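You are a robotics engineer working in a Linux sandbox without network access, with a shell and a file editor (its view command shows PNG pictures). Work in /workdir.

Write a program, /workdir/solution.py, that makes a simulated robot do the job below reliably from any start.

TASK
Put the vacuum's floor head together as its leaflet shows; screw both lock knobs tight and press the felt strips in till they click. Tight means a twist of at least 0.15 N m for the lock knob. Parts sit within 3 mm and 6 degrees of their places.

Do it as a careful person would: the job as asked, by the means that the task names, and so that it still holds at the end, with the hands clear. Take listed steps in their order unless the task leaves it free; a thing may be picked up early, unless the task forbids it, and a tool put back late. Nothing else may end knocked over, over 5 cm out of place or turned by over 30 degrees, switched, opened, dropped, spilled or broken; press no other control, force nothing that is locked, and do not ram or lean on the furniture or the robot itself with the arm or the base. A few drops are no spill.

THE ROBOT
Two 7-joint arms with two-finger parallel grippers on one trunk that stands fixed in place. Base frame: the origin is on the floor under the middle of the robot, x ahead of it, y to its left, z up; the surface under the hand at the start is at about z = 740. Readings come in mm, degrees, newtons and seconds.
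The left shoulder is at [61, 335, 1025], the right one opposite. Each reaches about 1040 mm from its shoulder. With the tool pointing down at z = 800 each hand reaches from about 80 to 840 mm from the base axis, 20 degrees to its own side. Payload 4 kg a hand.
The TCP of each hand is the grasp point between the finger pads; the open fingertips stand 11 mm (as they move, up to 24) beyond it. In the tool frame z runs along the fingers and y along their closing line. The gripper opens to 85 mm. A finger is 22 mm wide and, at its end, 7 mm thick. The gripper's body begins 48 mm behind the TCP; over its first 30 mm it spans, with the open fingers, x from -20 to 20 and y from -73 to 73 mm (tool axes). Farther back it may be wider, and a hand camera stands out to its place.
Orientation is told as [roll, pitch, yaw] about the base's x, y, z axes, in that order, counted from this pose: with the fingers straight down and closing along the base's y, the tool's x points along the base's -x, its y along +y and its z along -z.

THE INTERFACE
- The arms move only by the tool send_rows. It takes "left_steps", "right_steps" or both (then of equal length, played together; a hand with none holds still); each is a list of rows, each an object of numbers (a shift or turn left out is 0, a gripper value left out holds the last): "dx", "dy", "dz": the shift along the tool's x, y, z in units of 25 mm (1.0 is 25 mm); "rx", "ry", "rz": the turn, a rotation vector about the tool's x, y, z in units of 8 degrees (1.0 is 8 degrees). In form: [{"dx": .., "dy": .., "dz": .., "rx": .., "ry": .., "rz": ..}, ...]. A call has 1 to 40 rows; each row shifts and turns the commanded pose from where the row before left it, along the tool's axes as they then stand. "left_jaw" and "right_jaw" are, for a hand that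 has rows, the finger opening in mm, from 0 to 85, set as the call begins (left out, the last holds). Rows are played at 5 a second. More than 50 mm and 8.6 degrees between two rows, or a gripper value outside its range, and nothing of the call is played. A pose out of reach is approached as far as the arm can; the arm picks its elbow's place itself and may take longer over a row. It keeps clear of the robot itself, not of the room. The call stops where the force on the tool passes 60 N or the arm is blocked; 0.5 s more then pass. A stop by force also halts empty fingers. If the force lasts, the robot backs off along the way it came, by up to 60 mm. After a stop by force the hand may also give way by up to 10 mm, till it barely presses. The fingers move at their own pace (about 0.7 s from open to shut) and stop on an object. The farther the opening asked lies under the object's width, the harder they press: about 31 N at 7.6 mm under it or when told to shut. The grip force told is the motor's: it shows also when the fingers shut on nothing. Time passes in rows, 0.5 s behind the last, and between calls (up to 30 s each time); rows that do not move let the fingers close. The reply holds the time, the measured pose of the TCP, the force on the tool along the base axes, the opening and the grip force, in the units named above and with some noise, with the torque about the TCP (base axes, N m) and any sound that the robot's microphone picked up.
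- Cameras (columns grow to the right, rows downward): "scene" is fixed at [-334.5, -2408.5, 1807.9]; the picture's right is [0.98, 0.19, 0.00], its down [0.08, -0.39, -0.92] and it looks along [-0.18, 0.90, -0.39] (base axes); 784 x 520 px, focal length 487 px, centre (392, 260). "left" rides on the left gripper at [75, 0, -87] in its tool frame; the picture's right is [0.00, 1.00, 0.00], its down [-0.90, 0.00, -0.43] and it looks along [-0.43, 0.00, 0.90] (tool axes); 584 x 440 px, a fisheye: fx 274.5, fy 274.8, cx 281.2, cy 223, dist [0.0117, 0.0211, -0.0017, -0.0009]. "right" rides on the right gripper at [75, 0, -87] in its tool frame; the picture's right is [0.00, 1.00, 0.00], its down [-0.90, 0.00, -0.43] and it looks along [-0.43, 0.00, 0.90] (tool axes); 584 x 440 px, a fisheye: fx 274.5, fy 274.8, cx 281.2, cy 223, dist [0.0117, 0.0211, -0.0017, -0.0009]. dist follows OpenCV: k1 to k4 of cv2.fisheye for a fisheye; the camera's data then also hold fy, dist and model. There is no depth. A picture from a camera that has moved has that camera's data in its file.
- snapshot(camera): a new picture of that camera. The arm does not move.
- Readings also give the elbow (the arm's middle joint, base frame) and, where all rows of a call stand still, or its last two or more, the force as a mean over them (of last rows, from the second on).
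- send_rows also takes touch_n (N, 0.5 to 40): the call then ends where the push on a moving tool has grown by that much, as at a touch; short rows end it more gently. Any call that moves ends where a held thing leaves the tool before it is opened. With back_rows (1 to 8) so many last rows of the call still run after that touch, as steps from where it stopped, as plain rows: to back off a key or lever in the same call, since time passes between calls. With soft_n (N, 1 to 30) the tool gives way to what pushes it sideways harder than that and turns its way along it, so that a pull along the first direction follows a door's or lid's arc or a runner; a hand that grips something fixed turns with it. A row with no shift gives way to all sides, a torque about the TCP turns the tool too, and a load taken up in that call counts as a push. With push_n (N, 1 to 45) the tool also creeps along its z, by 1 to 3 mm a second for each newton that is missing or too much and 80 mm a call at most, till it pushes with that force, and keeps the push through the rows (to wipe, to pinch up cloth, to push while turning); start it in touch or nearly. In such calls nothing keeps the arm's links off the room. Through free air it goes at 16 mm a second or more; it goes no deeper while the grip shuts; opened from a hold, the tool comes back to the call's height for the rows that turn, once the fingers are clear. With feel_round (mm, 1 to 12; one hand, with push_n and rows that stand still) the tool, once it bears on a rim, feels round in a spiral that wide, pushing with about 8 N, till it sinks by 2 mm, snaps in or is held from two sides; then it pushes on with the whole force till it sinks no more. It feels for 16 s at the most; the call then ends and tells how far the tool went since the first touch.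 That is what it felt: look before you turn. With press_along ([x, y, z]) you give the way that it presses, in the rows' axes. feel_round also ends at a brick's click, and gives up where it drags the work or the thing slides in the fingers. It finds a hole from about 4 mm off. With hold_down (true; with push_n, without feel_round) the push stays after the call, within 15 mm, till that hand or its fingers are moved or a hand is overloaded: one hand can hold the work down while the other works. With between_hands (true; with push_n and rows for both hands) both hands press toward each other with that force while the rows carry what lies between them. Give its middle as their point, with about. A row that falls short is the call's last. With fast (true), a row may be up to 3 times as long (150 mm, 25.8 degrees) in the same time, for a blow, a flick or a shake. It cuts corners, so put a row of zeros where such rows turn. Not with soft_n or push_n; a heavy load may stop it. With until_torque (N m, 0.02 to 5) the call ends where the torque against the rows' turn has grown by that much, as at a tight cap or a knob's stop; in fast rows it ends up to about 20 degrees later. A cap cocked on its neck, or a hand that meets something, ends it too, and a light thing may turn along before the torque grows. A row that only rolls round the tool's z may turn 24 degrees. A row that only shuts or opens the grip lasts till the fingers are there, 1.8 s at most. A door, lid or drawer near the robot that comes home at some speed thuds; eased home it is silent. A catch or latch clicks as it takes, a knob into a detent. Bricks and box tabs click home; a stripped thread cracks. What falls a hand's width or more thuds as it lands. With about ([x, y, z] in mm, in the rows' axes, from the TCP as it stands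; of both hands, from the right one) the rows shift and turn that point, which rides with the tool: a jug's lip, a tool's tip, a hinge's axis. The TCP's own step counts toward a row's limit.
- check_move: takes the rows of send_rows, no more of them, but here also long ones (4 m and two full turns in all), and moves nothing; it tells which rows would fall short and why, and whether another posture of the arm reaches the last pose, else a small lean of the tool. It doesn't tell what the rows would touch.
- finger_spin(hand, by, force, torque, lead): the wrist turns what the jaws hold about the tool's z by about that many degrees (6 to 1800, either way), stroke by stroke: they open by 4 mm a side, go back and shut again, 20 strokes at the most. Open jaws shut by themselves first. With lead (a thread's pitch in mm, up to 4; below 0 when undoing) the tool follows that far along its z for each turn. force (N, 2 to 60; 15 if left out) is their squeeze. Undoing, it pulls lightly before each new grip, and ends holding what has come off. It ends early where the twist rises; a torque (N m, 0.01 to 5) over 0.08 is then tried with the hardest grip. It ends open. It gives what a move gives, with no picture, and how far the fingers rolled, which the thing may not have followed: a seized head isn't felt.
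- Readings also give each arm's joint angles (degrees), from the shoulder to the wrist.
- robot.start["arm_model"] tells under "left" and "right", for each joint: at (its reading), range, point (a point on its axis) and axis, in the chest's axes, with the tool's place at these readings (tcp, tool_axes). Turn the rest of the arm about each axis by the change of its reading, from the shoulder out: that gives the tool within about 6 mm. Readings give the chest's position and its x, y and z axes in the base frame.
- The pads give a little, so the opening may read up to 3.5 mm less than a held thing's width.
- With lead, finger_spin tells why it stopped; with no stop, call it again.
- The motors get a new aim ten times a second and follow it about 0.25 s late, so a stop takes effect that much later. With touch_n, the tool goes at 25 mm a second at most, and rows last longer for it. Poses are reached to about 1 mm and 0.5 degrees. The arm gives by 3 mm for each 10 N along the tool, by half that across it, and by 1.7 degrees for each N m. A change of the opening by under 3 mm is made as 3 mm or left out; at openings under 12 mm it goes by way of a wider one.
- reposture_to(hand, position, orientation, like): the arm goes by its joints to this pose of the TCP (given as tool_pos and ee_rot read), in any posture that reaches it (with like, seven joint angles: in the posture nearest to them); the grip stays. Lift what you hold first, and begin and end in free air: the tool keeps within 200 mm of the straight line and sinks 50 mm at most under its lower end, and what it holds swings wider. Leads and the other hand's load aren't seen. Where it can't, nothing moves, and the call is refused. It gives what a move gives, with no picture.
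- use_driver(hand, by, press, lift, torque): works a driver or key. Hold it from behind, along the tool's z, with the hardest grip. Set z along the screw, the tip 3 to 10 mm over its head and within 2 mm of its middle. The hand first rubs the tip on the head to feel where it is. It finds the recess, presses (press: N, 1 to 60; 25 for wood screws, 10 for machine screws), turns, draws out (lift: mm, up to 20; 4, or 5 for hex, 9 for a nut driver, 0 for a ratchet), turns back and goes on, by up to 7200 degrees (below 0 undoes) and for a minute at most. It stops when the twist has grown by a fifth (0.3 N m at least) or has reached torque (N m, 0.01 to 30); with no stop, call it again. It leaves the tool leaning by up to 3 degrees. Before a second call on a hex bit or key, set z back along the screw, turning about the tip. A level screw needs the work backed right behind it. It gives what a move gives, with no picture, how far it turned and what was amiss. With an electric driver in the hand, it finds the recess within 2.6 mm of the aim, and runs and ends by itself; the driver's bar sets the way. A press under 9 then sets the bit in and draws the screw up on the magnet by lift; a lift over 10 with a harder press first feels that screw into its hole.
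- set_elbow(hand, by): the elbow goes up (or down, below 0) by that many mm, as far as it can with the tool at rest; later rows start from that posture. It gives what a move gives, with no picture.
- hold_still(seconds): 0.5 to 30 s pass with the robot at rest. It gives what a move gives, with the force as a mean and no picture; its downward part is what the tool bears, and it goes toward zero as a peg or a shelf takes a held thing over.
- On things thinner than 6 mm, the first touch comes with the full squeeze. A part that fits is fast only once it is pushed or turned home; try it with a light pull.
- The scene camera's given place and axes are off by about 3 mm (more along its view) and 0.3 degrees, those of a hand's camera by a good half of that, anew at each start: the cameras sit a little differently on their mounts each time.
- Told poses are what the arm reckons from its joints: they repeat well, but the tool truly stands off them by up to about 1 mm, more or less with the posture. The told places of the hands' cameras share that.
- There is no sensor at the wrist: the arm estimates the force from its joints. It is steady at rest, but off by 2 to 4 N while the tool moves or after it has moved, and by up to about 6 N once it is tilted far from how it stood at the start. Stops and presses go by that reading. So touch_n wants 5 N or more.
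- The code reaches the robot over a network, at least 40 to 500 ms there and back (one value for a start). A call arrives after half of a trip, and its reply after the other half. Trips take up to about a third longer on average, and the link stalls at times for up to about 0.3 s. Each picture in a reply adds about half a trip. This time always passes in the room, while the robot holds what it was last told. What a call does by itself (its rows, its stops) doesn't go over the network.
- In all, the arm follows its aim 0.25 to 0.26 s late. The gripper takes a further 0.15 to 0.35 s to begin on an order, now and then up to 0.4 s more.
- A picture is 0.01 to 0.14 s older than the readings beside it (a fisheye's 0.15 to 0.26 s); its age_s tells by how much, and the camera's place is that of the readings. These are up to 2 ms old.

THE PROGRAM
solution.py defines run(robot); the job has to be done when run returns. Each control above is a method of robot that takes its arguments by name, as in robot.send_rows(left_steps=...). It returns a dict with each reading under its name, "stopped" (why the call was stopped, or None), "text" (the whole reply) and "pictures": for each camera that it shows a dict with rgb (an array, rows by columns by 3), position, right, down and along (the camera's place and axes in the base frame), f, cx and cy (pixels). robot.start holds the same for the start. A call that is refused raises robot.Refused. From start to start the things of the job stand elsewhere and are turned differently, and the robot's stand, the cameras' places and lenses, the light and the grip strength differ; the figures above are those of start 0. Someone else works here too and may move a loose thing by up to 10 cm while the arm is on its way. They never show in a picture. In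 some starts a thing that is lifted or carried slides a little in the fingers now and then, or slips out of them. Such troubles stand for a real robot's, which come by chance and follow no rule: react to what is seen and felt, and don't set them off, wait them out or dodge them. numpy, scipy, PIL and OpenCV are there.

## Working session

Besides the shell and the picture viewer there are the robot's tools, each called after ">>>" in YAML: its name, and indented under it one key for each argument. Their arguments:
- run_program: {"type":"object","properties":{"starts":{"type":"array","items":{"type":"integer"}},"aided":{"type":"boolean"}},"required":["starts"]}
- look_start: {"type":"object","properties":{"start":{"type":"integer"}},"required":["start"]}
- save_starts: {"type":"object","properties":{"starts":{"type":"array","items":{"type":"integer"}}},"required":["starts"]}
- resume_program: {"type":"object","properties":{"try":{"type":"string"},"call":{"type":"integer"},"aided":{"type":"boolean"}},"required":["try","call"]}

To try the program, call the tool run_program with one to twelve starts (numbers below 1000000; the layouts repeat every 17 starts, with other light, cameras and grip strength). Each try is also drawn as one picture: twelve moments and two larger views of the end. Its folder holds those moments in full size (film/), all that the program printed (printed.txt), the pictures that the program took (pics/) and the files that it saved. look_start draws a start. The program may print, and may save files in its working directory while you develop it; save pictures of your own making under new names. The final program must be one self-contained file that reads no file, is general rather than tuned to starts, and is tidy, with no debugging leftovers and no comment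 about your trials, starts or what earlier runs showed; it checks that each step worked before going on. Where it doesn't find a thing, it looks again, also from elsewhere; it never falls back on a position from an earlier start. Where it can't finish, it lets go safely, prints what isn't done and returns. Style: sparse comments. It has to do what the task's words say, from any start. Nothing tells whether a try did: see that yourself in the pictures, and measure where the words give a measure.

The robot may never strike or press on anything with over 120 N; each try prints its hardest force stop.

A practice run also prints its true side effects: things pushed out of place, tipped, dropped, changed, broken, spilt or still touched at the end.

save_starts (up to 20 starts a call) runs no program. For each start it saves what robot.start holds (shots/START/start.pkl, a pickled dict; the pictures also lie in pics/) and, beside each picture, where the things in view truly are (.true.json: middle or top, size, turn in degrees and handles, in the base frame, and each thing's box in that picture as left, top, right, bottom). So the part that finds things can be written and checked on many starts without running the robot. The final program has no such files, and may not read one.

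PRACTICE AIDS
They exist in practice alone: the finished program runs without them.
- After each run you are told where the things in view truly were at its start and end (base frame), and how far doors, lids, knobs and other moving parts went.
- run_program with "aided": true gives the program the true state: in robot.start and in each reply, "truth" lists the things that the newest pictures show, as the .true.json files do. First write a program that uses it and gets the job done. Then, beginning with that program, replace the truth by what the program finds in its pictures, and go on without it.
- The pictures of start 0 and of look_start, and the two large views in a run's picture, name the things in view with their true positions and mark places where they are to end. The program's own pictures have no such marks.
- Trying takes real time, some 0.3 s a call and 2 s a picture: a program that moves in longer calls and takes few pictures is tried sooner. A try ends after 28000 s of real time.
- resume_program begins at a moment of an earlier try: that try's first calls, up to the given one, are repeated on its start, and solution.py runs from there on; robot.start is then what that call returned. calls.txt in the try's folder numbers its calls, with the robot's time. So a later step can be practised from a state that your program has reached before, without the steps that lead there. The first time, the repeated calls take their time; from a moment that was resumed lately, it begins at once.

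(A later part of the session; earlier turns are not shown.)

```bash
cd /workdir/dev; sed -n 1,400p src/70_job.py
```

```text
# The job

Step = namedtuple('Step', 'name shape seats entry rest', defaults=[0])
STEPS = [
    Step('suction throat', THROAT, [shift(33, 0, 4)], 7),
    Step('brush motor', MOTOR, [shift(25, -62.3, 16.5)], 7),
    Step('idler gear', IDLER, [shift(6.5, -94, 26.5)], 7),
    Step('bearing block', BLOCK, [shift(-18, y, 4) for y in (-110, 110)], 13),
    Step('brush roll', BRUSH, [shift(-18, 0, 26.5)], 17),
    Step('rear wheel', WHEEL, [shift(90, y, 34.8) for y in (-38, 38)], 30),
    Step('front roller', ROLLER, [shift(-50, y, 36.6) for y in (-70, 70)], 7),
    Step('sole plate', PLATE, [shift(0, 0, 40)], 15),
    Step('lock knob', KNOB, [shift(48, y, 43) for y in (-100, 100)], 12, 6),
    Step('felt strip', FELT, [shift(17, y, 43) for y in (-58, 58)], 5, 1.6),
]
CRADLES = {IDLER: [shift(-117, -330, 18)], BRUSH: [shift(118, -278, 22)], PLATE: [shift(25, 278, 12.4)],
           WHEEL: [shift(-37, y, 25) for y in (-195, -260)], ROLLER: [shift(-117, y, 18) for y in (-195, -260)]}
CLEAR_HEIGHT = 72
SKEWS = (0, 10, -10, 20, -20)
MOST_GOES = 24
KNOB_TURNS = 1500, 3300


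class Part:
    def __init__(self, step):
        self.step, self.shape, self.name = step, step.shape, step.name
        self.pose = self.seat = self.last_seen = self.taken_from = None
        self.held = self.width = self.gripped = self.first_seen = None
        self.fast, self.turned, self.goes, self.shunned = False, 0, 0, []


def convincing(found):
    return found.edges > 0.6 and found.colour > 0.4


def lies_level(shape, pose):
    return angle(upright(shape, pose)[:3, 2], Z) < (15 if shape is BRUSH else 4)


def put_at(shape, places, turning=np.eye(4)):
    """The shape, turned like this, standing on each of the places."""
    pose = frame(turning[:3, :3]) @ shift(*-shape.middle)
    return places @ shift(z=-apply(pose, shape.surface)[:, 2].min()) @ pose


def let_down(shape, poses, costs):
    """Where a thing may be let go for it to end in one of the poses: just above, and a strip also leaning."""
    middle, leans = shift(*shape.middle), (0, 20, -20) if shape is FELT else (0,)
    return (np.concatenate([shift(z=3) @ poses @ middle @ turn(Y, lean) @ inv(middle) for lean in leans]),
            np.concatenate([costs + abs(lean) / 16 for lean in leans]))


def next_aside(shape, stops):
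    """Where to try next: beside the try that got deepest. A wheel that stops high up is off along its axle."""
    if not stops:
        return 0, 0
    deepest = min(stops.values())
    best = next(aside for aside, height in stops.items() if height < deepest + 3.5)
    weights = (1, 1) if SPIN_AXIS.get(shape) is not Y else (2.5, 1) if deepest > 10 and not shape.large else (1, 2.5)
    return min((aside for aside in itertools.product(range(-4, 5), repeat=2) if aside not in stops),
               key=lambda aside: norm(np.subtract(aside, best) * weights) + 0.1 * norm(aside))


class Job:
    def __init__(self, robot):
        self.arms = [Arm(robot, 'left'), Arm(robot, 'right')]
        self.parts = [Part(step) for step in STEPS for _ in step.seats]
        self.shell = self.board = self.working = None

    # What is where

    def body(self, part):
        return Body(part.shape, part.pose if part.seat is None else self.shell @ part.seat)

    def things(self, *but):
        bodies = [self.body(part) for part in self.parts if part.pose is not None and part not in but]
        return [Body(SHELL, self.shell)] + [Body(BRISTLES if shape is BRUSH else shape, pose) for shape, pose in bodies]

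    def obstacles(self, *but):
        return self.things(*but) + [Body(shape, self.board) for shape in (BOARD, TABLE, LEAFLET)]

    def closed(self):
        return any(part.shape is PLATE and part.seat is not None for part in self.parts)

    def shell_body(self):
        return Body(CLOSED_SHELL if self.closed() else SHELL, shift(z=(self.board - self.shell)[2, 3]) @ self.shell)

    def seated(self):
        """The parts that lie in the shell in plain view."""
        return [part for part in self.parts if part.seat is not None and (part.step.rest or not self.closed())]

    def floor(self, points):
        """The height of what a thing would rest on there."""
        height = self.board[2, 3] + TABLE.hi[2]
        slabs = [(self.board, solid.lo, solid.hi) for solid in BOARD.solids[:2]]
        slabs.append((self.shell, (-64, -125), (64, 125, 43 if self.closed() else 4)))
        for pose, lo, hi in slabs:
            local = apply(inv(pose), points)[..., :2]
            height = np.where(((local > lo[:2]) & (local < hi[:2])).all(-1), pose[2, 3] + hi[2], height)
        return height

    def settled(self, shape, pose):
        """What lies in its cradle or flat on the board is at just that height."""
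        surface = apply(pose, shape.surface)
        rise = self.floor(surface.mean(0)) - surface[:, 2].min()
        for cradle in CRADLES.get(shape, []):
            if norm((self.board @ cradle - pose)[:2, 3]) < (25 if shape is PLATE else 5):
                rise = (self.board @ cradle - pose)[2, 3]
        return shift(z=rise) @ pose if abs(rise) < 2 and abs(pose[2, :3]).max() > 0.999 else pose

    def taken(self, part, pose):
        """Does another part lie where this one would be?"""
        middle = apply(pose, [part.shape.middle])
        return any(shape.distance(apply(inv(other), middle))[0] < (0 if shape.large else 3) or (
            shape is part.shape and apart(shape, other, pose)[0] < 10) for shape, other in self.things(part)[1:])

    def rests_at(self, part, seat):
        """Does the part lie in the seat, or on it and still to be fastened?"""
        place = self.shell @ seat
        off = untwist(inv(place) @ nearest_twin(part.shape, part.pose, place))
        return norm(off[:2]) < 2.5 and -2 < off[2] < 2 + part.step.rest * (not part.fast) and norm(off[3:]) < 4

    # Looking

    def use(self, arm):
        """Gives the work to this arm and takes the other one out of its way."""
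        if self.working is not arm:
            self.arms[arm is self.arms[0]].park()
            self.working = arm
        return arm

    @property
    def height(self):
        return self.board[2, 3] + CLEAR_HEIGHT + 30

    def views(self, arm, wishes):
        """Pictures from those of the viewpoints that the arm reaches."""
        views = []
        for wish in wishes:
            goal = self.use(arm).viewpoint(*wish)
            with suppress(OutOfReach):
                arm.travel(shift(z=max(0, self.height - 15 - goal[2, 3])) @ goal, self.height, jaw=85)
                views.append(arm.look())
        return views

    def close_views(self, arm, place, rolls, distance=170, slant=22):
        rolls = sorted(rolls, key=lambda roll: abs(roll - arm.wrist(arm.pose)[2]))
        return self.views(arm, [(place, roll, distance, slant) for roll in rolls])

    def sweep(self, arm, extra_roll=0):
        stops = ((-90, 60, -135), (-90, 300, -135), (110, 300, -135), (110, 300, 0), (-90, 300, 0), (-90, 60, 0))
        return self.views(arm, [(apply(self.board, (x, arm.out * y, 0)), arm.out * (roll + extra_roll), 280, 8)
                                for x, y, roll in stops])

    def nearest_arm(self, place):
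        return min(self.arms, key=lambda arm: abs(norm((place - arm.shoulder)[:2]) - 480) - 60 * (arm is self.working)
                   + max(0, -arm.out * place[1] - 150))

    def evidence(self, part, pose, views):
        return Evidence(part.shape, apply(pose, part.shape.middle), views, self.things(part), self.board)

    def find_shell(self, views):
        grids = np.dstack([*np.mgrid[250:900:8, -450:450:8], np.full((82, 113), 780)])[None]
        for arm, x in itertools.product(self.arms, (400, 600, 0)):
            for place in spots(SHELL, views, [], grids, 2):
                evidence = Evidence(SHELL, place, views, [], reach=80)
                poses = np.array([shift(*place[:2], 751) @ turn(Z, yaw) for yaw in range(0, 360, 10)])
                pose = evidence.sift(poses[evidence.match(poses)[0].argmax()], (25, 25, 1, 0.1, 0.1, 8), rounds=10)
                both = [finding(evidence, evidence.sift(pose @ turn(Z, flip), (12, 12, 1, 0.1, 0.1, 4)),
                                (4, 4, 2, 0.1, 0.1, 2)) for flip in (0, 180)]
                found = max(both, key=lambda found: found.score)
                if found.colour > 0.6:
                    self.shell = self.board = level(found.pose)
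                    return
            if x:
                with suppress(OutOfReach):
                    self.use(arm).travel(arm.viewpoint(np.array([x, arm.out * 120, 750]), -arm.out * 90, 380, 10), 1000)
                    views.append(arm.look())
        raise Trouble('the shell was not found')

    def feel_height(self, arm):
        """The shell's height, from a touch on its floor."""
        spot = tool_pose(apply(self.shell, (-25, 0, 3.2 + tip_depth(0))), 180)
        arm.travel(shift(z=10) @ spot, self.height, jaw=0)
        arm.move(shift(z=-8) @ spot, 1, touch_n=6)
        height = self.shell[2, 3] + (arm.pose - spot)[2, 3]
        arm.move(shift(z=60) @ spot)
        return height

    def calibrate(self, arm):
        """Measures how the hand's camera sits, and makes both arms agree on where the shell is."""
        sweep = ((140, (0, 0)), (90, (18, 0)), (30, (0, -20)), (-30, (0, 18)), (-90, (18, 0)), (-140, (-15, -15)))
        views = self.views(arm, [(apply(self.shell, (10, 0, 27)), arm.out * roll, 215, 15, lean) for roll, lean in sweep])
        shell, arm.mount, support = max((calibrate(views, self.shell @ shift(*nudge)) for nudge in (
            (0, 0, 0), (2, 2, 0), (-2, -2, 0))), key=lambda result: result[2])
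        if support < 0.4:
            raise Trouble(f'the {arm.side} camera could not be calibrated')
        if arm is self.arms[0]:
            self.shell = level(shell)
        rise = self.feel_height(arm) - shell[2, 3]
        note('floor touch', rise, untwist(arm.mount), support)
        if abs(rise) < 3:
            shell, arm.mount, support = calibrate(views, shift(z=rise) @ shell, 0.1)
        if arm is self.arms[0]:
            self.shell = self.board = level(shell)
        if not close_to(self.shell, shell, 6, 2):
            raise Trouble('the shell is no longer where it was')
        offset = (self.shell - shell)[:3, 3]
        arm.offset, arm.aim, arm.pose = arm.offset + offset, shift(*offset) @ arm.aim, shift(*offset) @ arm.pose
        for view in views:
            view.told = shift(*offset) @ view.told
            view.set_mount(arm.mount)
        note('calibrated', arm.side, untwist(arm.mount), arm.offset, support, len(views), self.shell)
        return views

    def by_leaflet(self, place):
        x, y, _ = apply(inv(self.board), place)
        return x > LEAFLET.lo[0] and abs(y) < LEAFLET.hi[1]

    def credible(self, part, found):
        """Is it a real part? Near the leaflet, which shows pictures of parts, it has to lie on the table."""
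        skin = apply(found.pose, part.shape.skin)
        if self.by_leaflet(skin.mean(0)) and (found.edges < 0.62 or (skin[:, 2] - self.floor(skin)).min() > 3):
            return False
        return (found.edges > 0.48 and found.colour > 0 and found.edges + 0.5 * found.colour > 0.72
                and not self.taken(part, found.pose))

    def likely_places(self, part, views, count, heights=(6,)):
        grid = apply(self.board, np.dstack([*np.mgrid[-200:260:4, -540:540:4], np.zeros((115, 270))]))
        grid[..., 2] = self.floor(grid)
        places = spots(part.shape, views, self.things(), np.array([grid + height * Z for height in heights]), 20)
        places = [place for place in places if not self.taken(part, shift(*place - part.shape.middle))]
        return sorted(places, key=self.by_leaflet)[:count]

    def find(self, parts, views):
        """Looks in the pictures for these like parts: in their cradles, then where their colour shows."""
        shape, missing = parts[0].shape, list(parts)

        def candidates():
            for pose in (self.board @ cradle for cradle in CRADLES.get(shape, [])):
                yield refine(self.evidence(parts[0], pose, best_views(pose[:3, 3], views, 3)), pose)
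            for place in self.likely_places(missing[0], views, len(missing) + 3):
                near = best_views(place, views, 3)
                if near and not self.taken(missing[0], shift(*place - shape.middle)):
                    yield search(shape, place, near, self.things(), self.board, self.floor)

        doubtful = []
        for found in candidates():
            note('candidate', parts[0], found.pose, found[1:])
            if convincing(found) and self.credible(missing[0], found):
                missing.pop(0).pose = found.pose
                if not missing:
                    return
            else:
                doubtful.append(found)
        for found in sorted(doubtful, key=lambda found: -found.edges):
            if missing and self.credible(missing[0], found):
                missing.pop(0).pose = found.pose

    def survey(self):
        for first_views in ([arm.first_view for arm in self.arms], [], []):
            try:
                self.find_shell(first_views)
                views = [view for arm in self.arms for view in self.calibrate(arm) + self.sweep(arm)]
                break
            except Trouble as trouble:
                print(f'Trying again: {trouble}')
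        else:
            raise Failure('the shell could not be measured')
        for step in sorted(STEPS, key=lambda step: (step.shape not in CRADLES, step.shape in (MOTOR, BLOCK))):
            self.find([part for part in self.parts if part.step is step], views)

    def inspect(self, arm, part, place):
        """Looks at a place from close by and sets the part's pose, or None if it is not there."""
        distance = max(170, 1.7 * part.shape.radius)
        views, found = self.close_views(arm, place, (-60, 60), distance), None
        if part.pose is not None and len(views) == 2:
            found = refine(self.evidence(part, part.pose, views), part.pose)
            note('refined', part, found.pose, found[1:])
        if found is None or not convincing(found) or not lies_level(part.shape, found.pose):
            views += self.close_views(arm, place, (150, 0, -150)[:3 - len(views)], distance)
            found = search(part.shape, place, views, self.things(part), self.board, self.floor)
            note('searched', part, found.pose, found[1:])
        part.pose = None
        if self.credible(part, found):
            part.pose, part.last_seen = self.settled(part.shape, found.pose), apply(found.pose, part.shape.middle)

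    def hunt(self, part):
        """Looks for a part whose place is not known: round where it was last, then everywhere."""
        def places():
            if part.last_seen is not None and part.shape.large:
                yield part.last_seen
            elif part.last_seen is not None:
                views = self.close_views(self.nearest_arm(part.last_seen), part.last_seen, (-120, 0, 120), 250, 14)
                yield from self.likely_places(part, views, 3, (6, 22, 40))
            views = [view for arm in self.arms for view in self.sweep(arm, 130 * (part.goes % 2))]
            yield from self.likely_places(part, views, 4, (6, 22, 40))

        for place in places():
            note('hunt at', part, shift(*place - part.shape.middle))
            self.inspect(self.nearest_arm(place), part, place)
            if part.pose is not None:
                return
        part.goes += 4
        raise Trouble(f'the {part.name} was not found')

    def follow_shell(self, view, *others):
        """The shell lies loose on its mat, so it is measured anew in each near picture."""
        others = [*others, *map(self.body, self.seated())]
        about = frame(origin=view.at_height(view.centre, self.shell[2, 3] + 30))
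        pose, support = fit(self.shell_body(), [view], others, (3, 3, 0.3, 0.12, 0.12, 1.5),
                            (5, 4, 3, 2, 1.4, 1, 0.8, 0.8), about)
        note('shell', untwist(inv(self.shell) @ pose), support, pose)
        if support < 0.35:
            raise Trouble('the shell is no longer where it was')
        self.shell = about @ swing(pose[:3, 2], Z) @ inv(about) @ pose

    def looks_seated(self, part, views):
        evidence = self.evidence(part, self.shell @ part.seat, views)
        pose, support = fit(self.body(part), views, evidence.others, (2, 2, 0.4, 1, 1, 2), (2, 2, 1.4, 1, 0.8))
        off, area = apart(part.shape, pose, self.shell @ part.seat), evidence.match(pose[None])[2][0]
        note('  still in', part, support, off, area)
        return area < 300 or (support > 0.4 and off[0] < 2.5 and off[1] < 4)

    def review(self):
        """Looks over the work afresh: where the shell lies, and whether its parts are still in."""
        (shape, known), middle = self.shell_body(), apply(self.shell, (10, 0, 27))
        views = self.close_views(self.nearest_arm(middle), middle, (-70, 70), 230, 12)
        evidence = Evidence(shape, middle, views, [], reach=110)
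        poses = np.array([shift(x, y) @ known @ turn(Z, yaw) for x, y, yaw in itertools.product(
            range(-100, 101, 25), range(-100, 101, 25), range(-40, 41, 20))])
        moved = evidence.sift(poses[evidence.match(poses)[0].argmax()], (15, 15, 0.1, 0.1, 0.1, 10), rounds=10)
        others = [self.body(part) for part in self.parts
                  if part in self.seated() or (part.seat is None and part.pose is not None)]
        pose, support = max((fit(Body(shape, pose), views, others, (4, 4, 0.3, 0.1, 0.1, 2), (5, 4, 3, 2, 1.4, 1, 0.8))
                             for pose in (known, moved)), key=lambda result: result[1])
        note('review', untwist(inv(self.shell) @ moved), untwist(inv(self.shell) @ pose), support, pose)
        if support < 0.4:
            return
        self.shell = level(pose)
        for part in self.seated():
            place = apply(self.shell @ part.seat, part.shape.middle)
            if not self.looks_seated(part, views) and not self.looks_seated(part, self.close_views(
                    self.working, place, (-60, 60), max(170, 1.7 * part.shape.radius), 14)):
                part.pose, part.seat = self.shell @ part.seat, None

    # Planning

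    def resting_places(self, part, seat, near):
        """Frames on free parts of the board, and what each costs on the way on to the seat."""
        places = apply(self.board, [(x, y, -2) for x in range(-125, 150, 20) for y in range(-370, 380, 20)])
        clutter = np.vstack([apply(pose, shape.surface) for shape, pose in self.obstacles(part)])
        clutter = clutter[clutter[:, 2] > self.board[2, 3] - 1]
        room = cKDTree(clutter[:, :2]).query(places[:, :2])[0] - part.shape.radius
        room[self.floor(places) > self.board[2, 3] - 1] = 0
        tools = np.array([tool_pose(p + 30 * Z, 0) for p in [*places, (self.shell @ seat)[:3, 3]]])
        stretches = [arm.wrist(tools)[0] for arm in self.arms]
        reach = np.min([np.maximum(stretch[:-1], stretch[-1]) for stretch in stretches], axis=0)
        costs = 15 / room.clip(1, 40) + 20 * (reach - 0.92).clip(0) + norm(places - near, axis=1) / 600
        chosen = []
        for k in np.argsort(costs):
            if len(chosen) < 5 and all(norm(places[k] - places[j]) > 70 for j in chosen):
                chosen.append(k)
        return (np.array([shift(*places[k]) @ turn(Z, yaw) for k in chosen for yaw in range(0, 360, 20)]),
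                np.repeat(costs[chosen], 18))

    def upright_poses(self, part, places, costs):
        """Where the part may be set down the right way up."""
        if part.shape.large:
            return variants(part.shape, self.board @ CRADLES[part.shape][0] if part.taken_from is None else part.taken_from)
        return let_down(part.shape, put_at(part.shape, places), costs)

    def arm_costs(self):
        return {arm: 0.3 * (arm is not self.working) for arm in self.arms}

    def direct_plan(self, part, seat):
        covers = part.shape is PLATE and norm((part.pose - self.shell)[:2, 3]) < 170 and not self.rests_at(part, seat)
        if covers or not lies_level(part.shape, part.pose):
            return None
        return best_plan(self.arm_costs(), self.body(part), holds(part.shape), *variants(part.shape, self.shell @ seat),
                         self.obstacles(part), part.shunned, 4 if part.step.rest else 25)

    def staging_plan(self, part, seat):
        """A plan that stands the part up; else one that lays it so that this can be done next; else any that moves it."""
        shape, body, others = part.shape, self.body(part), self.obstacles(part)
        places, costs = (None, None) if shape.large else self.resting_places(part, seat, part.pose[:3, 3])
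        uprights = self.upright_poses(part, places, costs)

        def plan(ways, targets, costs):
            return best_plan(self.arm_costs(), body, ways, targets, costs, others, part.shunned, 52, SKEWS)

        found = plan(holds(shape), *uprights)
        if found or shape.large:
            return found or plan(pinches(self.arms, body, others), *uprights)
        top = top_side(part.pose)
        turnings = [swing(side, Z) for side in ([X, -X] if top[2] < -0.5 else [top])]
        halfway = np.concatenate([put_at(shape, places[::2], turning)
                                  for turning in ([part.pose] if SPIN_AXIS.get(shape) is Y else turnings)])
        onward = [best_plan(self.arm_costs(), Body(shape, pose), holds(shape), *uprights, others, [], 48) for pose in halfway]
        return (plan(holds(shape), *let_down(shape, halfway, np.array([p.cost if p else np.inf for p in onward])))
```

```bash
cd /workdir/dev; sed -n 401,720p src/70_job.py; cat e_log.py rs.py build.py
```

```text
                or plan(pinches(self.arms, body, others), *let_down(shape, put_at(shape, places, part.pose), costs)))

    def standoff(self, plan):
        """Where the hand stops for a last look before it takes a thing."""
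        tips = apply(plan.pick, (0, 0, tip_depth(plan.opening)))[2]
        return plan.arm.eased(plan.pick @ shift(z=-max(25, (self.shell[2, 3] + 58 - tips) / -plan.pick[2, 2])))

    def plan(self, part, seat):
        """A plan that the arm can follow, and whether it leads to the seat."""
        part.shunned = [entry for entry in part.shunned if np.isfinite(entry[2])]
        for _ in range(12):
            direct = self.direct_plan(part, seat)
            plan = direct or self.staging_plan(part, seat)
            if not plan:
                break
            arm, place = self.use(plan.arm), plan.target @ plan.hold.tool
            taking = [(self.standoff(plan), self.height), (plan.pick, 0)]
            if arm.can_follow(taking + [(place, self.height + 10)]):
                return plan, bool(direct)
            note('out of reach', part, arm.side, arm.in_reach(taking))
            part.shunned.append((arm, place if arm.in_reach(taking) else plan.pick, np.inf))
        raise Trouble(f'no grip reaches the {part.name}')

    # Taking and putting

    def grasp(self, part, plan):
        arm, hold = plan.arm, plan.hold
        arm.travel(self.standoff(plan), self.height, jaw=85)
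        view = arm.look()
        evidence = self.evidence(part, part.pose, [view])
        pose, edges = fit(self.body(part), [view], evidence.others, (2, 2, 0.15, 0.5, 0.5, 2))
        _, (colour,), (area,) = evidence.match(pose[None])
        note('before grip', part, pose, colour, edges, area, apart(part.shape, pose, part.pose))
        if area < 150:
            pose = part.pose
        elif edges < 0.3 or colour < -0.2 or apart(part.shape, pose, part.pose)[0] > 4:
            raise Trouble(f'the {part.name} is no longer where it was')
        pick = pose @ inv(part.pose) @ plan.pick
        part.pose = pose
        arm.jaws(plan.opening)
        stopped = arm.move(pick @ shift(z=-14), 5, touch_n=10) or arm.close_in(
            [pick @ shift(z=-d) for d in (9, 5, 2, 0)], touch_n=8)
        if hold.feel and not stopped:
            arm.move(arm.aim @ shift(z=hold.feel), 0.5, touch_n=5)
        miss = untwist(inv(arm.pose) @ pick)
        note('at grip', miss, stopped)
        if norm(miss[:2]) > 2.5 or miss[2] > 2.8:
            raise Trouble(f'something is in the way at the {part.name}')
        arm.jaws(max(0, hold.width - 8) * hold.square)
        part.width = hold.width if hold.square else max(arm.gap, 6)
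        miss = untwist(inv(arm.pose) @ pick)
        note('gripped', arm.gap, arm.squeeze, miss)
        if not arm.holds(part.width, askew=True):
            raise Trouble(f'the {part.name} was not gripped well')
        part.held, part.pose = twist(miss * (1, 0, 1, 0, 1, 0)) @ inv(hold.tool), None
        arm.clicked = False

    @staticmethod
    def seen_in_hand(shape, held, view, slack=(0.4, 0.5, 1.2, 0.5, 2, 0.7)):
        about = frame(view.tool[:3, :3], apply(view.tool @ held, shape.middle))
        pose, support = fit(Body(shape, view.tool @ held), [view], (), slack, about=about)
        return inv(view.tool) @ pose, support

    def lift(self, arm, part):
        view = arm.look()
        part.gripped, support = self.seen_in_hand(part.shape, part.held, view, (2, 1, 0.05, 0.5, 0.7, 0.7))
        note('in hand', part, view.tool @ part.gripped, apply(part.gripped, part.shape.middle) - apply(part.held, part.shape.middle), support)
        part.held, part.first_seen = part.gripped, self.seen_in_hand(part.shape, part.gripped, view)[0]
        part.fast, part.turned = False, 0
        stopped = arm.move(shift(z=14) @ arm.aim, 4, touch_n=15)
        if stopped:
            raise Trouble(f'the {part.name} did not come up: {stopped}')
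        self.check_grip(arm, part, askew=True)

    def follow_part(self, part, view):
        """Measures how far the part has slid in the fingers since it was gripped."""
        middle = shift(*apply(part.gripped, part.shape.middle))
        slides = [shift(z=z) for z in (0, -2.5, 2.5, 5, 7.5)]
        if part.shape.radius > 28:
            slides += [middle @ shift(z=z) @ turn(Y, by) @ inv(middle) for z in (0, 3.5) for by in (-5, 5)]
        fits = [self.seen_in_hand(part.shape, slide @ part.gripped, view) for slide in slides]
        seen, support = max(fits, key=lambda entry: entry[1] + 0.12 * (entry is fits[0]))
        part.held = seen @ inv(part.first_seen) @ part.gripped
        note('in hand', part, view.tool @ part.held, untwist(inv(middle) @ part.held @ inv(part.gripped) @ middle), support, fits[0][1])
        if support < 0.3:
            raise Trouble(f'the {part.name} has shifted in the hand')

    @staticmethod
    def check_grip(arm, part, askew=False):
        if not arm.holds(part.width, askew):
            raise Trouble(f'the {part.name} slipped in the hand')

    def carry(self, arm, part, goal):
        hang = max((tool[2, 3] - apply(tool @ part.held, part.shape.surface)[:, 2].min()) for tool in (arm.aim, goal))
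        arm.travel(goal, max(self.height, self.shell[2, 3] + CLEAR_HEIGHT + hang), step=25)
        self.check_grip(arm, part, askew=True)

    def insert(self, arm, part, seat):
        """Lets the held part down into its seat, trying a little to the side where it meets a rim."""
        entry, rest, stops = part.step.entry, part.step.rest, {}
        hover = max(entry + 14, 48 - apply(seat, part.shape.surface)[:, 2].min())

        def goal(rise, aside=(0, 0)):
            return self.shell @ shift(*aside, rise) @ seat @ inv(part.held)

        def height():
            return (arm.pose - goal(0))[2, 3]

        self.check_grip(arm, part)
        self.carry(arm, part, goal(hover))
        for _ in range(11):
            view, aside = arm.look(), next_aside(part.shape, stops)
            self.follow_part(part, view)
            if part.shape is not PLATE:
                self.follow_shell(view, Body(part.shape, view.tool @ part.held))
            stopped = arm.close_in([goal(rise, aside) for rise in np.linspace(hover - 3, entry + 2, 4)], touch_n=8)
            stopped = stopped or arm.close_in(
                [goal(rise, aside) for rise in [*np.arange(entry - 6, rest + 8, -7), rest - 5]], 1, touch_n=7)
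            note('down', aside, height(), (arm.pose - goal(0, aside))[:2, 3], stopped)
            if rest + 1.5 < height() < entry + 2:
                arm.move(shift(z=rest - 6 - height()) @ arm.aim, 1, touch_n=9)
                note('down again', height(), (arm.pose - goal(0, aside))[:2, 3])
            self.check_grip(arm, part)
            if height() < rest + 1.5:
                return
            stops[aside] = height()
            arm.move(shift(z=max(hover - height(), 3)) @ arm.aim, 4)
        raise Trouble(f'the {part.name} does not go into its seat')

    def set_down(self, arm, part, target):
        goal = target @ inv(part.held)
        self.carry(arm, part, shift(z=20) @ goal)
        stopped = arm.close_in([shift(z=rise) @ goal for rise in (15, 11, 8)], 3, touch_n=8) or arm.move(
            shift(z=-12) @ goal @ twist(arm.lag), 1, touch_n=6)
        if stopped:
            arm.move(shift(z=1.5) @ arm.aim)
        note('set down', (arm.pose - goal)[2, 3], stopped)
        self.let_go(arm, part)

    @staticmethod
    def draw_back(arm):
        arm.jaws(arm.gap + 4)
        arm.play([arm.aim @ shift(z=-d) for d in (2, 4, 6, 10, 16, 23, 30)])

    def let_go(self, arm, part):
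        part.last_seen = apply(arm.pose @ part.held, part.shape.middle)
        part.pose, part.held = upright(part.shape, arm.pose @ part.held), None
        self.draw_back(arm)

    def confirm(self, arm, part):
        """Checks in a picture that the part lies in its seat."""
        arm.travel(arm.eased(shift(z=max(0, self.shell[2, 3] + 85 - arm.aim[2, 3])) @ arm.aim), 0, jaw=85)
        view = arm.look()
        self.follow_shell(view)
        if not self.looks_seated(part, [view]):
            part.seat = None
            raise Trouble(f'the {part.name} does not sit in its place')

    @staticmethod
    def screw(arm, part):
        """Turns the knob down its stud until it is tight; one that jams early is undone and started again."""
        for _ in range(8):
            rolled, stopped = arm.spin(1800, 0.22)
            part.turned += rolled
            note('spin', rolled, stopped, arm.pose[:3, 3])
            if 'torque' in stopped and part.turned > KNOB_TURNS[0]:
                arm.spin(20, 0.32)
                return
            if 'torque' in stopped:
                arm.spin(-part.turned - 180, 0.32)
                part.turned = 0
            elif stopped or part.turned > KNOB_TURNS[1]:
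                break
        raise Trouble(f'the {part.name} did not get tight')

    def press(self, arm, part, seat):
        """Presses on the felt with the shut fingers, harder and harder, until it clicks."""
        top = frame(arm.aim[:3, :3], apply(self.shell @ seat, (0, 0, FELT.hi[2]))) @ shift(z=-tip_depth(0))

        def touch():
            arm.close_in([shift(z=rise) @ top for rise in (12, 8, 5)])
            arm.move(shift(z=-4) @ top @ twist(arm.lag), 1, touch_n=6)
            return (arm.pose - top)[2, 3]

        arm.jaws(0)
        before = touch()
        for force in (12, 20, 28, 36, 45):
            if not arm.clicked:
                arm.send([STILL] * 4, push_n=force)
        arm.aim = arm.pose
        note('pressed', before, (arm.pose - top)[2, 3], arm.clicked)
        home = arm.clicked or (before < 3.5 and before - touch() > 0.9)
        arm.move(shift(z=25) @ top, 6)
        if not home:
            raise Trouble(f'the {part.name} did not click')

    def put_in(self, part, seat):
        """One go at a part; it ends with the part in its seat, or better placed for the next go."""
        if part.pose is not None:
            plan, part.last_seen = self.direct_plan(part, seat), apply(part.pose, part.shape.middle)
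            self.inspect(plan.arm if plan else self.nearest_arm(part.last_seen), part, part.last_seen)
        if part.pose is None:
            self.hunt(part)
        there = self.rests_at(part, seat)
        if there and part.fast:
            part.seat = seat
            return
        plan, direct = self.plan(part, seat)
        arm, target = plan.arm, inv(self.shell) @ plan.target
        note('plan', part, direct, arm.side, plan.hold.width, plan.opening, plan.hold.cost, tilt(plan.pick), tilt(plan.target @ plan.hold.tool), angle(plan.target[:3, 2], Z), plan.target[:3, 3])
        part.shunned.append((arm, plan.pick, 1))
        if direct and norm((part.pose - self.shell)[:2, 3]) > 170 and (part.taken_from is None or not part.shape.large):
            part.taken_from = part.pose
        if direct and part.shape is PLATE and not there:
            arm.travel(shift(z=65) @ plan.target @ plan.hold.tool, self.height, jaw=85)
            self.follow_shell(arm.look())
        self.grasp(part, plan)
        if not (there and direct and part.step.rest and part.turned < KNOB_TURNS[1]):
            self.lift(arm, part)
            if not direct:
                self.set_down(arm, part, plan.target)
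                return
            self.insert(arm, part, target)
        if part.shape is KNOB:
            self.screw(arm, part)
        self.let_go(arm, part)
        if part.shape is FELT:
            self.press(arm, part, seat)
        part.seat, part.fast = seat, True
        self.confirm(arm, part)
        following, _ = self.next_go()
        if following is None or following.shape is PLATE:
            self.review()

    def put_aside(self, arm, part):
        """Sets the held part down where it came from, or on a free part of the board."""
        choices = [] if part.taken_from is None else [(variants(part.shape, part.taken_from)[0], 0)]
        if part.shape.large:
            choices.append((self.upright_poses(part, None, None)[0], 0))
        else:
            places, costs = self.resting_places(part, part.step.seats[0], arm.pose[:3, 3])
            choices += [self.upright_poses(part, places, costs), (put_at(part.shape, places, arm.pose @ part.held), costs + 3)]
        targets = np.concatenate([poses for poses, _ in choices])
        tools, others = targets @ inv(part.held), self.obstacles(part)
        costs = np.concatenate([np.broadcast_to(costs, len(poses)) for poses, costs in choices])
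        costs = costs + 3 * arm.strain(tools) ** 2 + tilt(tools) / 25
        for k in sorted(np.argsort(costs)[:30], key=lambda k: costs[k] + crowding(clearance(tools[k], part.width + 4, others))):
            if arm.in_reach([(tools[k], self.height + 10)]):
                return self.set_down(arm, part, targets[k])
        arm.move(shift(z=self.board[2, 3] - arm.aim[2, 3]) @ arm.aim, 3, touch_n=6)
        return self.let_go(arm, part)

    def free_hand(self):
        """After trouble: sets down what the hand still holds, and draws the hand back."""
        arm, part = self.working, next((part for part in self.parts if part.held is not None), None)
        if part is None:
            self.draw_back(arm)
        elif arm.holds(part.width, askew=True) and not part.turned:
            self.put_aside(arm, part)
        else:
            dropped = arm.gap < part.width - 3.5
            self.let_go(arm, part)
            if dropped:
                part.pose, part.last_seen[2] = None, self.floor(part.last_seen) + 10

    def next_go(self):
        """A part for the first empty seat, and that seat."""
        for step in STEPS:
            for seat in step.seats:
                if not any(part.seat is seat for part in self.parts):
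                    loose = [part for part in self.parts if part.step is step and part.seat is None]
                    return min(loose, key=lambda part: (-part.goes, np.inf if part.pose is None else part.pose[1, 3])), seat
        return None, None

    def assemble(self):
        (part, seat), upset = self.next_go(), False
        while part or upset:
            checkpoint(self, part, seat, upset)
            try:
                if upset:
                    self.free_hand()
                    if part and part.pose is None:
                        self.hunt(part)
                    self.review()
                else:
                    self.put_in(part, seat)
                upset = False
            except Trouble as trouble:
                print(f'Trying again: {trouble}')
                note('TROUBLE', trouble)
                upset = part is not None
            if part:
                part.goes += 1
                if part.goes > MOST_GOES and part.seat is None:
                    raise Failure(f'the {part.name} could not be put in')
            part, seat = self.next_go()

    def finish(self):
        """Leaves the hands empty and clear of the work."""
        if any(part.held is not None for part in self.parts) or (self.working and self.working.squeeze > 5):
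            with suppress(Trouble):
                self.free_hand()
        for arm in self.arms:
            try:
                arm.park()
            except Trouble as trouble:
                print(f'Not parked: {trouble}')


def run(robot):
    job = Job(robot)
    try:
        job.survey()
        job.assemble()
    except (Trouble, Failure) as reason:
        print(f'Stopped: {reason}. Not done:', ', '.join(part.name for part in job.parts if part.seat is None))
    job.finish()
import pickle as _pk, time as _time, os as _os, traceback as _tb
_LOG = open('log.txt', 'w')
class _S: truth = []; t = 0; calls = 0; shots = []; t0 = _time.time(); job = None; last = None
def _truth_of(name, pose, shape):
    ts = [t for t in _S.truth if t['name'] == name]
    if not ts: return '(no truth)'
    c = apply(pose, {SHELL: (41, 0, 27), PLATE: (27, 0, 6), ROLLER: (0, 0, 0), WHEEL: (0, 0, 0), IDLER: (0, 0, 0), BRUSH: (0, 0, 0)}.get(shape, shape.middle))
    t = min(ts, key=lambda t: norm(c - t['centre']))
    yaw = heading(pose[:3, 1]) - 90 if SPIN_AXIS.get(shape) is Y else yaw_of(pose)
    return 'err%s dyaw %.1f tilt %.0f/%s true%s' % (c - t['centre'], (yaw - t['yaw'] - 90 + 90) % 180 - 90, angle(pose[:3, 2], Z), t['tilt'], [int(v) for v in t['centre']])
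def note(*a):
    np.set_printoptions(precision=2, suppress=True, linewidth=200)
    part = [x for x in a if isinstance(x, Part)]
    def f(x):
        if isinstance(x, (float, np.floating)): return '%.2f' % x
        if isinstance(x, tuple): return '(' + ' '.join(f(y) for y in x) + ')'
        if isinstance(x, Part): return x.name
        if isinstance(x, np.ndarray) and x.shape == (4, 4):
            name, shape = (part[0].name, part[0].shape) if part else ('floor head shell', SHELL)
            return '@%s y%.1f ' % (np.round(x[:3, 3], 1), yaw_of(x)) + (_truth_of(name, x, shape) if a[0] not in ('stand up',) else '')
        if isinstance(x, str) and x.startswith('stopped in'): return x[:60]
        return str(x)
    print('#%d t%.0f' % (_S.calls, _S.t), *map(f, a), file=_LOG, flush=True)
def checkpoint(job, part, seat, upset):
    sides = {id(a): a.side for a in job.arms}
    def seat_no(p): return None if p.seat is None else [k for k, s in enumerate(p.step.seats) if s is p.seat][0]
    state = dict(shell=job.shell, board=job.board, working=job.working and job.working.side, upset=upset, version=2,
                 parts=[dict({k: v for k, v in vars(p).items() if k not in ('step', 'shape')}, seat=seat_no(p), shunned=[(sides[id(a)], q, c) for a, q, c in p.shunned]) for p in job.parts],
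                 arms=[{k: v for k, v in vars(a).items() if k not in ('robot', 'first_view')} for a in job.arms])
    _pk.dump(state, open('state_%03d.pkl' % _S.calls, 'wb'))
    _pk.dump(_S.shots, open('shots.pkl', 'wb'))
    note('==== UPSET' if upset else '==== GO', part and part.name, 'real %.0f' % (_time.time() - _S.t0))
class _Spy:
    def __init__(self, robot): self._r = robot; self.start = robot.start; self.Refused = robot.Refused
    def __getattr__(self, name):
        fn = getattr(self._r, name)
        def call(**k):
            try: r = fn(**k)
            except self.Refused as e: note('   REFUSED', name, str(e)[:300]); raise
            _S.calls += 1
            if name == 'check_move':
                if 'fall short' in r['text']: note('   check', r['text'][:260].replace('\n', ' | '))
                return r
            _S.t = r.get('t', _S.t); _S.last = r
            if name == 'snapshot': _S.truth = r.get('truth') or []
            extra = [l for l in r['text'].split('\n') if l and not l.startswith(('left', 'right', 'chest', 't:', 'stopped in'))] if name != 'snapshot' else []
            if extra: note('   reply', name, extra)
            if name != 'snapshot' and r.get('stopped') and 'as much as was asked' not in r['stopped']: note('   stop', ' ' + r['stopped'])
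            return r
        return call
_look = Arm.look
def _logged_look(self, *a):
    v = _look(self, *a); pic = dict(_S.last['pictures'][self.side]); pic.pop('rgb')
    _S.shots.append(dict(call=_S.calls, pic=pic, told=v.told, tool=v.tool, gap=v.gap, mount=self.mount, wood=self.wood, side=self.side, truth=_S.truth,
        shell=_S.job.shell, board=_S.job.board, parts=[(p.name, p.pose, p.held, p.seat) for p in _S.job.parts]))
    return v
Arm.look = _logged_look
_TRACE = open('trace.txt', 'w')
_play = Arm.play
def _logged_play(self, poses, jaw=None, **o):
    r = _play(self, poses, jaw, **o); np.set_printoptions(precision=2, suppress=True, linewidth=250)
    print('#%d' % _S.calls, self.side, len(poses), 'to', poses[-1][:3, 3], 'aim', (self.aim - poses[-1])[:3, 3], 'at', (self.pose - poses[-1])[:3, 3], untwist(self.pose @ inv(poses[-1]))[3:],
          'lag', self.lag[:3], 'F', _S.last.get(self.side + '_ft_force'), 'q', self.joints.round(), 'STOP' if r else '', file=_TRACE, flush=True)
    return r
Arm.play = _logged_play
_mh = Job.follow_part
def _logged_mh(self, part, view, *a):
    ts = [np.array(t['centre'], float) for t in _S.truth if t['name'] == part.name]
    if ts: note('true in hand', apply(inv(view.tool), min(ts, key=lambda c: norm(c - view.tool[:3, 3]))))
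    return _mh(self, part, view, *a)
Job.follow_part = _logged_mh
_init = Job.__init__
def _logged_init(self, robot): _init(self, robot); _S.job = self
Job.__init__ = _logged_init
_run = run
def run(robot):
    try: _main(_Spy(robot))
    except Exception: note(_tb.format_exc()); print(_tb.format_exc()[-600:])
    finally: _pk.dump(_S.shots, open('shots.pkl', 'wb')); note('END real %.0f' % (_time.time() - _S.t0))
_main = _run
"""views from a logged run"""
from ds import *
import os
from PIL import Image
sol.note=lambda *a: None
class Run:
    def __init__(s, run):
        s.dir=f'/workdir/runs/{run}'; s.shots={x['call']:x for x in pickle.load(open(s.dir+'/shots.pkl','rb'))}
        s.files=sorted((f for f in os.listdir(s.dir+'/pics') if f.endswith('.png') and not f.startswith('000_')),key=lambda f:int(f.split('_')[0]))
        s.calls=[l.split() for l in open(s.dir+'/calls.txt') if l[0].isdigit()]
    def file(s, call):
        return s.files[len(s.files)-len(s.shots)+sorted(s.shots).index(call)]
    def view(s, call):
        x=s.shots[call]; pic=dict(x['pic']); pic['rgb']=np.array(Image.open(f"{s.dir}/pics/{s.file(call)}").convert('RGB'))
        v=View(pic,x['told'],x['tool'],x['gap'],x['mount'],x['wood']); v.shot=x; return v
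    def views(s,a,b): return [s.view(c) for c in s.shots if a<=c<=b]
    def job(s, call):
        x=s.shots[call]; n=int(s.dir.split('start')[1])%17
        class R: start=pickle.load(open(f'/workdir/shots/{n}/start.pkl','rb'))
        job=Job(R); job.shell,job.board=x['shell'],x['board']
        for p,(name,pose,held,seat) in zip(job.parts,x['parts']): p.pose,p.held,p.seat=pose,held,seat
        job.working=[a for a in job.arms if a.side==x['side']][0]
        return job
import sys, glob
parts=sorted(glob.glob('/workdir/dev/src/[0-9]*.py'))
txt=''.join(open(p).read() for p in parts).rstrip()+'\n'
open('/workdir/dev/sol.py','w').write(txt)
for extra in sys.argv[1:]: txt+='\n\n'+open(extra).read()
open('/workdir/solution.py','w').write(txt)
```

View /tmp/a.png

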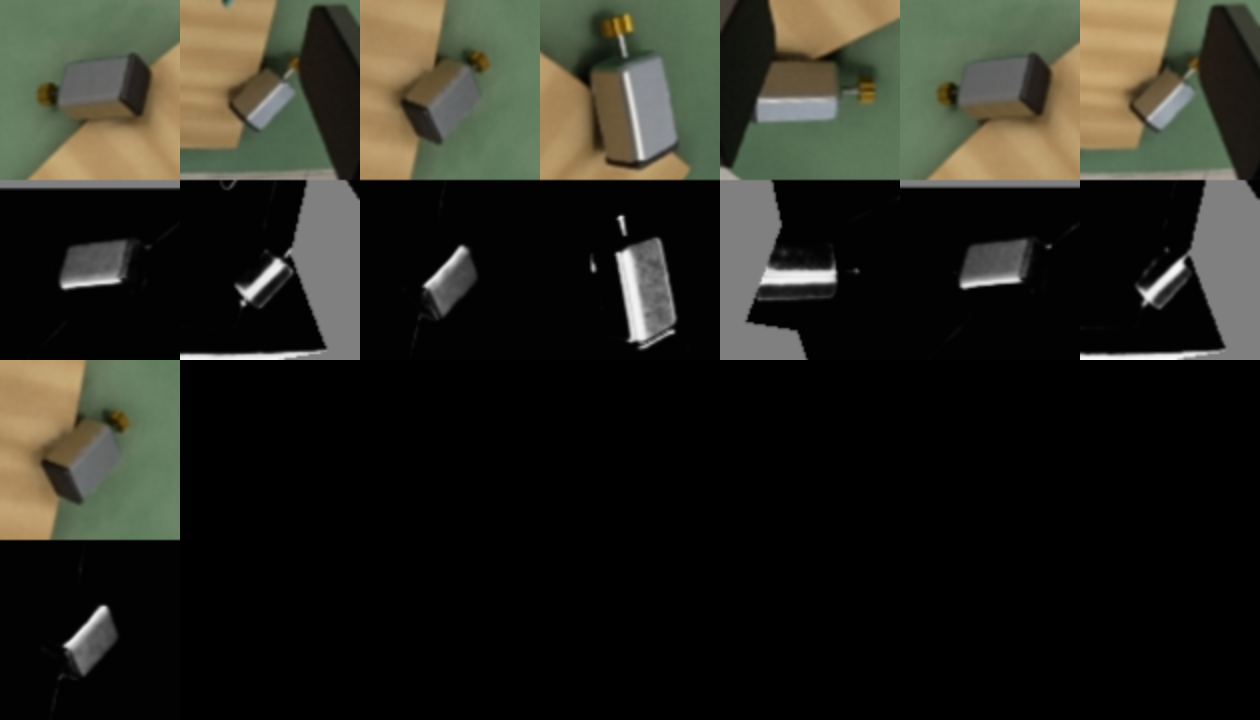

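```bash
cd /workdir/dev; cat t_survey.py both.sh ds.py lg.sh; ls ../runs | tail -30; grep -n "candidate brush motor\|hunt at\|TROUBLE" ../runs/019_start79/log.txt | cut -c1-200 | head -40
```

```text
from ds import *
def note(tag,part,pose,*a): LOG.append('%s %s %s %.0f %s'%(tag,part.name,apply(inv(T)@pose,part.shape.middle),angle(pose[:3,2],Z),np.array(a[0])))
sol.note=note
class R: pass
for run in sys.argv[1:]:
    LOG=[]
    vs=load(run,MOUNTS[run]); T=shell_truth(vs); n=int(run.split('start')[1])%17
    R.start=pickle.load(open(f'/workdir/shots/{n}/start.pkl','rb'))
    job=Job(R); t0=time.time()
    try: job.find_shell([a.first_view for a in job.arms]); print(run,'shell',untwist(inv(T)@job.shell),'%.1fs'%(time.time()-t0))
    except AttributeError: print(run,'shell needs a look')
    job.shell=job.board=T@shift(z=.8)
    vs=[v for v in vs if v.tag in('cal','survey')]
    t0=time.time()
    for step in sorted(STEPS, key=lambda step: (step.shape not in CRADLES, step.shape in (MOTOR, BLOCK))):
        job.find([part for part in job.parts if part.step is step], vs)
    print('  %.1fs'%(time.time()-t0),len(LOG),'candidates')
    truth={(t['name'],tuple(t['centre'])):t for v in vs for t in v.truth}.values()
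    for t in truth:
        if t['name'] not in SHAPES or 'shell' in t['name']: continue
        tb=truth_body(t); ps=[p for p in job.parts if p.shape is tb.shape and p.pose is not None]
        d=min([(*apart(tb.shape,p.pose,tb.pose),angle(p.pose[:3,2],Z)) for p in ps],default=(999,0,0))
        loose=tb.shape not in CRADLES
        if d[0]>3 or (abs(d[2]-t['tilt'])>7 if loose and t['tilt'] else d[1]>5):
            print('  BAD',t['name'],apply(inv(T),t['centre']),t['tilt'],np.round(d,1)); print('\n'.join('      '+l for l in LOG if t['name'] in l))
    open(f'/tmp/log_{run}','w').write('\n'.join(LOG))
export OMP_NUM_THREADS=1 OPENBLAS_NUM_THREADS=1
(python3 $1 008_start1 009_start19 009_start20 009_start23 009_start25 > /tmp/o1 & python3 $1 009_start27 009_start30 009_start31 009_start33 >/tmp/o2; wait); cat /tmp/o1 /tmp/o2
import pickle, glob, sys, time
import numpy as np, cv2
np.set_printoptions(precision=2, suppress=True, linewidth=200)
import sol
from sol import *
RUNS = ['008_start1'] + ['009_start%d' % s for s in (19, 20, 23, 25, 27, 30, 31, 33)]
def load(run, mounts=None):
    shots = pickle.load(open(f'/workdir/runs/{run}/shots.pkl', 'rb'))
    views = []
    for s in shots:
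        v = View(s['pic'], camera_pose(s['pic']), s['tool'], s['gap'], (mounts or {}).get(s['side'], np.eye(4)), s['wood'])
        v.tag, v.side, v.truth = s['tag'], s['side'], s['truth']
        views.append(v)
    return views
def shell_truth(views):
    for v in views:
        for t in v.truth:
            if 'shell' in t['name']: return shift(t['centre'][0] - 41, t['centre'][1], 751)
def draw(view, bodies, scale=2, crop=None, others=(), colour=(0, 255, 0)):
    im = cv2.resize(view.rgb, None, fx=scale, fy=scale, interpolation=cv2.INTER_CUBIC)
    pts = []
    for b in bodies:
        uv = view.edges(b, [o for o in list(bodies) + list(others) if o is not b])[1]
        pts.append(uv)
        for u in uv: cv2.circle(im, tuple(np.round(((u + .5) * scale - .5) * 16).astype(int)), 12, colour, -1, cv2.LINE_AA, 4)
    if crop is not None:
        c = view.project(apply(bodies[0].pose, bodies[0].shape.middle)) * scale
        im = cv2.getRectSubPix(im, (crop * scale, crop * scale), (float(c[0]), float(c[1])))
    return im
def tile(ims, cols, path):
    h, w = max(i.shape[0] for i in ims), max(i.shape[1] for i in ims)
    out = np.zeros((h * -(-len(ims) // cols), w * cols, 3), np.uint8)
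    for k, i in enumerate(ims): out[k // cols * h:k // cols * h + i.shape[0], k % cols * w:k % cols * w + i.shape[1]] = i
    cv2.imwrite(path, out[..., ::-1])
MOUNTS = pickle.load(open('/workdir/dev/mounts.pkl', 'rb'))
def ortho(view, x0, x1, y0, y1, z, px=2, T=np.eye(4)):
    xs, ys = np.arange(x1, x0, -1 / px), np.arange(y1, y0, -1 / px)
    P = apply(T, np.dstack([*np.meshgrid(xs, ys, indexing='ij'), np.full((len(xs), len(ys)), z)]))
    uv = view.project(P)
    return lookup(view.rgb, uv), lookup(view.open, uv)
SHAPES = {'bearing block': BLOCK, 'front roller': ROLLER, 'rear wheel': WHEEL, 'brush motor': MOTOR, 'idler gear': IDLER, 'brush roll': BRUSH,
          'suction throat': THROAT, 'sole plate': PLATE, 'lock knob': KNOB, 'felt strip': FELT, 'floor head shell': SHELL}
def truth_body(t):
    s = SHAPES[t['name']]
    P = shift(*t['centre']) @ turn(Z, t['yaw'] + 90)
    if s is SHELL: return Body(s, P @ shift(-41, 0, -27))
    if s is PLATE: return Body(s, P @ shift(-27, 0, -6))
    if s in (ROLLER, WHEEL, IDLER, BRUSH): return Body(s, P)
    P = P @ shift(*-s.middle)
    if not t['tilt']: P[2, 3] = t['foot_top_z'][0]
    return Body(s, P)
#!/bin/bash
# lg.sh run from to [width]
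grep -v "candidate\|still in\|true in hand" /workdir/runs/$1/log.txt | awk -v a=$2 -v b=$3 '{n=substr($1,2)+0} n>=a && n<=b' | sed 's/ dyaw/ dy/; s/true\[/T[/; s/stopped in row \([0-9]*\).*/STOP\1/; s/  */ /g; s/\[ /[/g; s/ \]/]/g; s/ tilt 0\/0//; s/^\(#[0-9]*\) t[0-9]*/\1/' | cut -c1-${4:-150}
014_start53
014_start54
014_start56
014_start57
014_start59
014_start60
014_start61
014_start64
014_start65
014_start66
014_start67
015_start53
016_start53
017_start53
018_start68
018_start69
018_start70
018_start74
018_start76
018_start77
018_start81
018_start84
019_start71
019_start72
019_start73
019_start78
019_start79
019_start82
019_start83
019_start91
17:#106 t167 candidate brush motor @[456.  -78.6 764.4] y17.6 err[-51.69 338.92  17.08] dyaw -29.4 tilt 85/25 true[504, -409, 756] (-0.14 0.37 -137.74)
18:#106 t167 candidate brush motor @[513.5 372.6 765.1] y37.9 err[  3.39 789.51  16.9 ] dyaw -9.1 tilt 90/25 true[504, -409, 756] (0.11 0.41 -414.80)
19:#106 t167 candidate brush motor @[ 398.8 -360.4  741.8] y57.5 err[-109.12   43.67   -3.22] dyaw 10.5 tilt 49/25 true[504, -409, 756] (-0.48 0.21 -1171.40)
20:#106 t167 candidate brush motor @[ 395.  -317.   730.6] y-88.7 err[-121.29   91.59  -28.69] dyaw 44.3 tilt 67/25 true[504, -409, 756] (-0.67 0.52 379.16)
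37:#194 t321 hunt at brush motor @[ 398.2 -125.9  752. ] y0.0 err[-105.79  275.34    6.02] dyaw -47.0 tilt 0/25 true[504, -409, 756]
39:#206 t341 hunt at brush motor @[399.5 158.1 752. ] y0.0 err[-104.49  559.33    6.02] dyaw -47.0 tilt 0/25 true[504, -409, 756]
41:#218 t362 hunt at brush motor @[730.9  16.6 779. ] y0.0 err[226.86 417.82  33.02] dyaw -47.0 tilt 0/25 true[504, -409, 756]
43:#230 t386 hunt at brush motor @[399.3 118.1 752. ] y0.0 err[-104.68  519.33    6.02] dyaw -47.0 tilt 0/25 true[504, -409, 756]
45:#242 t411 TROUBLE the brush motor was not found
47:#294 t492 hunt at brush motor @[ 398.2 -129.9  752. ] y0.0 err[-105.81  271.34    6.02] dyaw -47.0 tilt 0/25 true[504, -409, 756]
49:#306 t516 hunt at brush motor @[399.3 122.1 752. ] y0.0 err[-104.66  523.33    6.02] dyaw -47.0 tilt 0/25 true[504, -409, 756]
51:#318 t538 hunt at brush motor @[398.4 -93.9 752. ] y0.0 err[-105.64  307.34    6.02] dyaw -47.0 tilt 0/25 true[504, -409, 756]
53:#330 t562 hunt at brush motor @[512.5 377.6 779. ] y0.0 err[  8.51 778.82  33.02] dyaw -47.0 tilt 0/25 true[504, -409, 756]
55:#343 t588 TROUBLE the brush motor was not found
57:#394 t664 hunt at brush motor @[ 398.2 -129.9  752. ] y0.0 err[-105.81  271.34    6.02] dyaw -47.0 tilt 0/25 true[504, -409, 756]
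59:#406 t684 hunt at brush motor @[399.5 158.1 752. ] y0.0 err[-104.49  559.33    6.02] dyaw -47.0 tilt 0/25 true[504, -409, 756]
61:#418 t706 hunt at brush motor @[730.9  16.6 779. ] y0.0 err[226.86 417.82  33.02] dyaw -47.0 tilt 0/25 true[504, -409, 756]
63:#430 t729 hunt at brush motor @[398.4 -85.9 752. ] y0.0 err[-105.61  315.34    6.02] dyaw -47.0 tilt 0/25 true[504, -409, 756]
65:#442 t755 TROUBLE the brush motor was not found
67:#494 t835 hunt at brush motor @[399.3 122.1 752. ] y0.0 err[-104.66  523.33    6.02] dyaw -47.0 tilt 0/25 true[504, -409, 756]
69:#506 t854 hunt at brush motor @[ 398.2 -129.9  752. ] y0.0 err[-105.81  271.34    6.02] dyaw -47.0 tilt 0/25 true[504, -409, 756]
71:#518 t876 hunt at brush motor @[398.4 -93.9 752. ] y0.0 err[-105.64  307.34    6.02] dyaw -47.0 tilt 0/25 true[504, -409, 756]
73:#530 t898 hunt at brush motor @[512.5 377.6 779. ] y0.0 err[  8.51 778.82  33.02] dyaw -47.0 tilt 0/25 true[504, -409, 756]
75:#543 t924 TROUBLE the brush motor was not found
77:#594 t1000 hunt at brush motor @[ 398.2 -125.9  752. ] y0.0 err[-105.79  275.34    6.02] dyaw -47.0 tilt 0/25 true[504, -409, 756]
79:#606 t1021 hunt at brush motor @[399.5 158.1 752. ] y0.0 err[-104.49  559.33    6.02] dyaw -47.0 tilt 0/25 true[504, -409, 756]
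81:#618 t1042 hunt at brush motor @[730.9  16.6 779. ] y0.0 err[226.86 417.82  33.02] dyaw -47.0 tilt 0/25 true[504, -409, 756]
83:#630 t1066 hunt at brush motor @[ 397.2 -353.9  752. ] y0.0 err[-106.83   47.34    6.02] dyaw -47.0 tilt 0/25 true[504, -409, 756]
85:#642 t1092 TROUBLE the brush motor was not found
```

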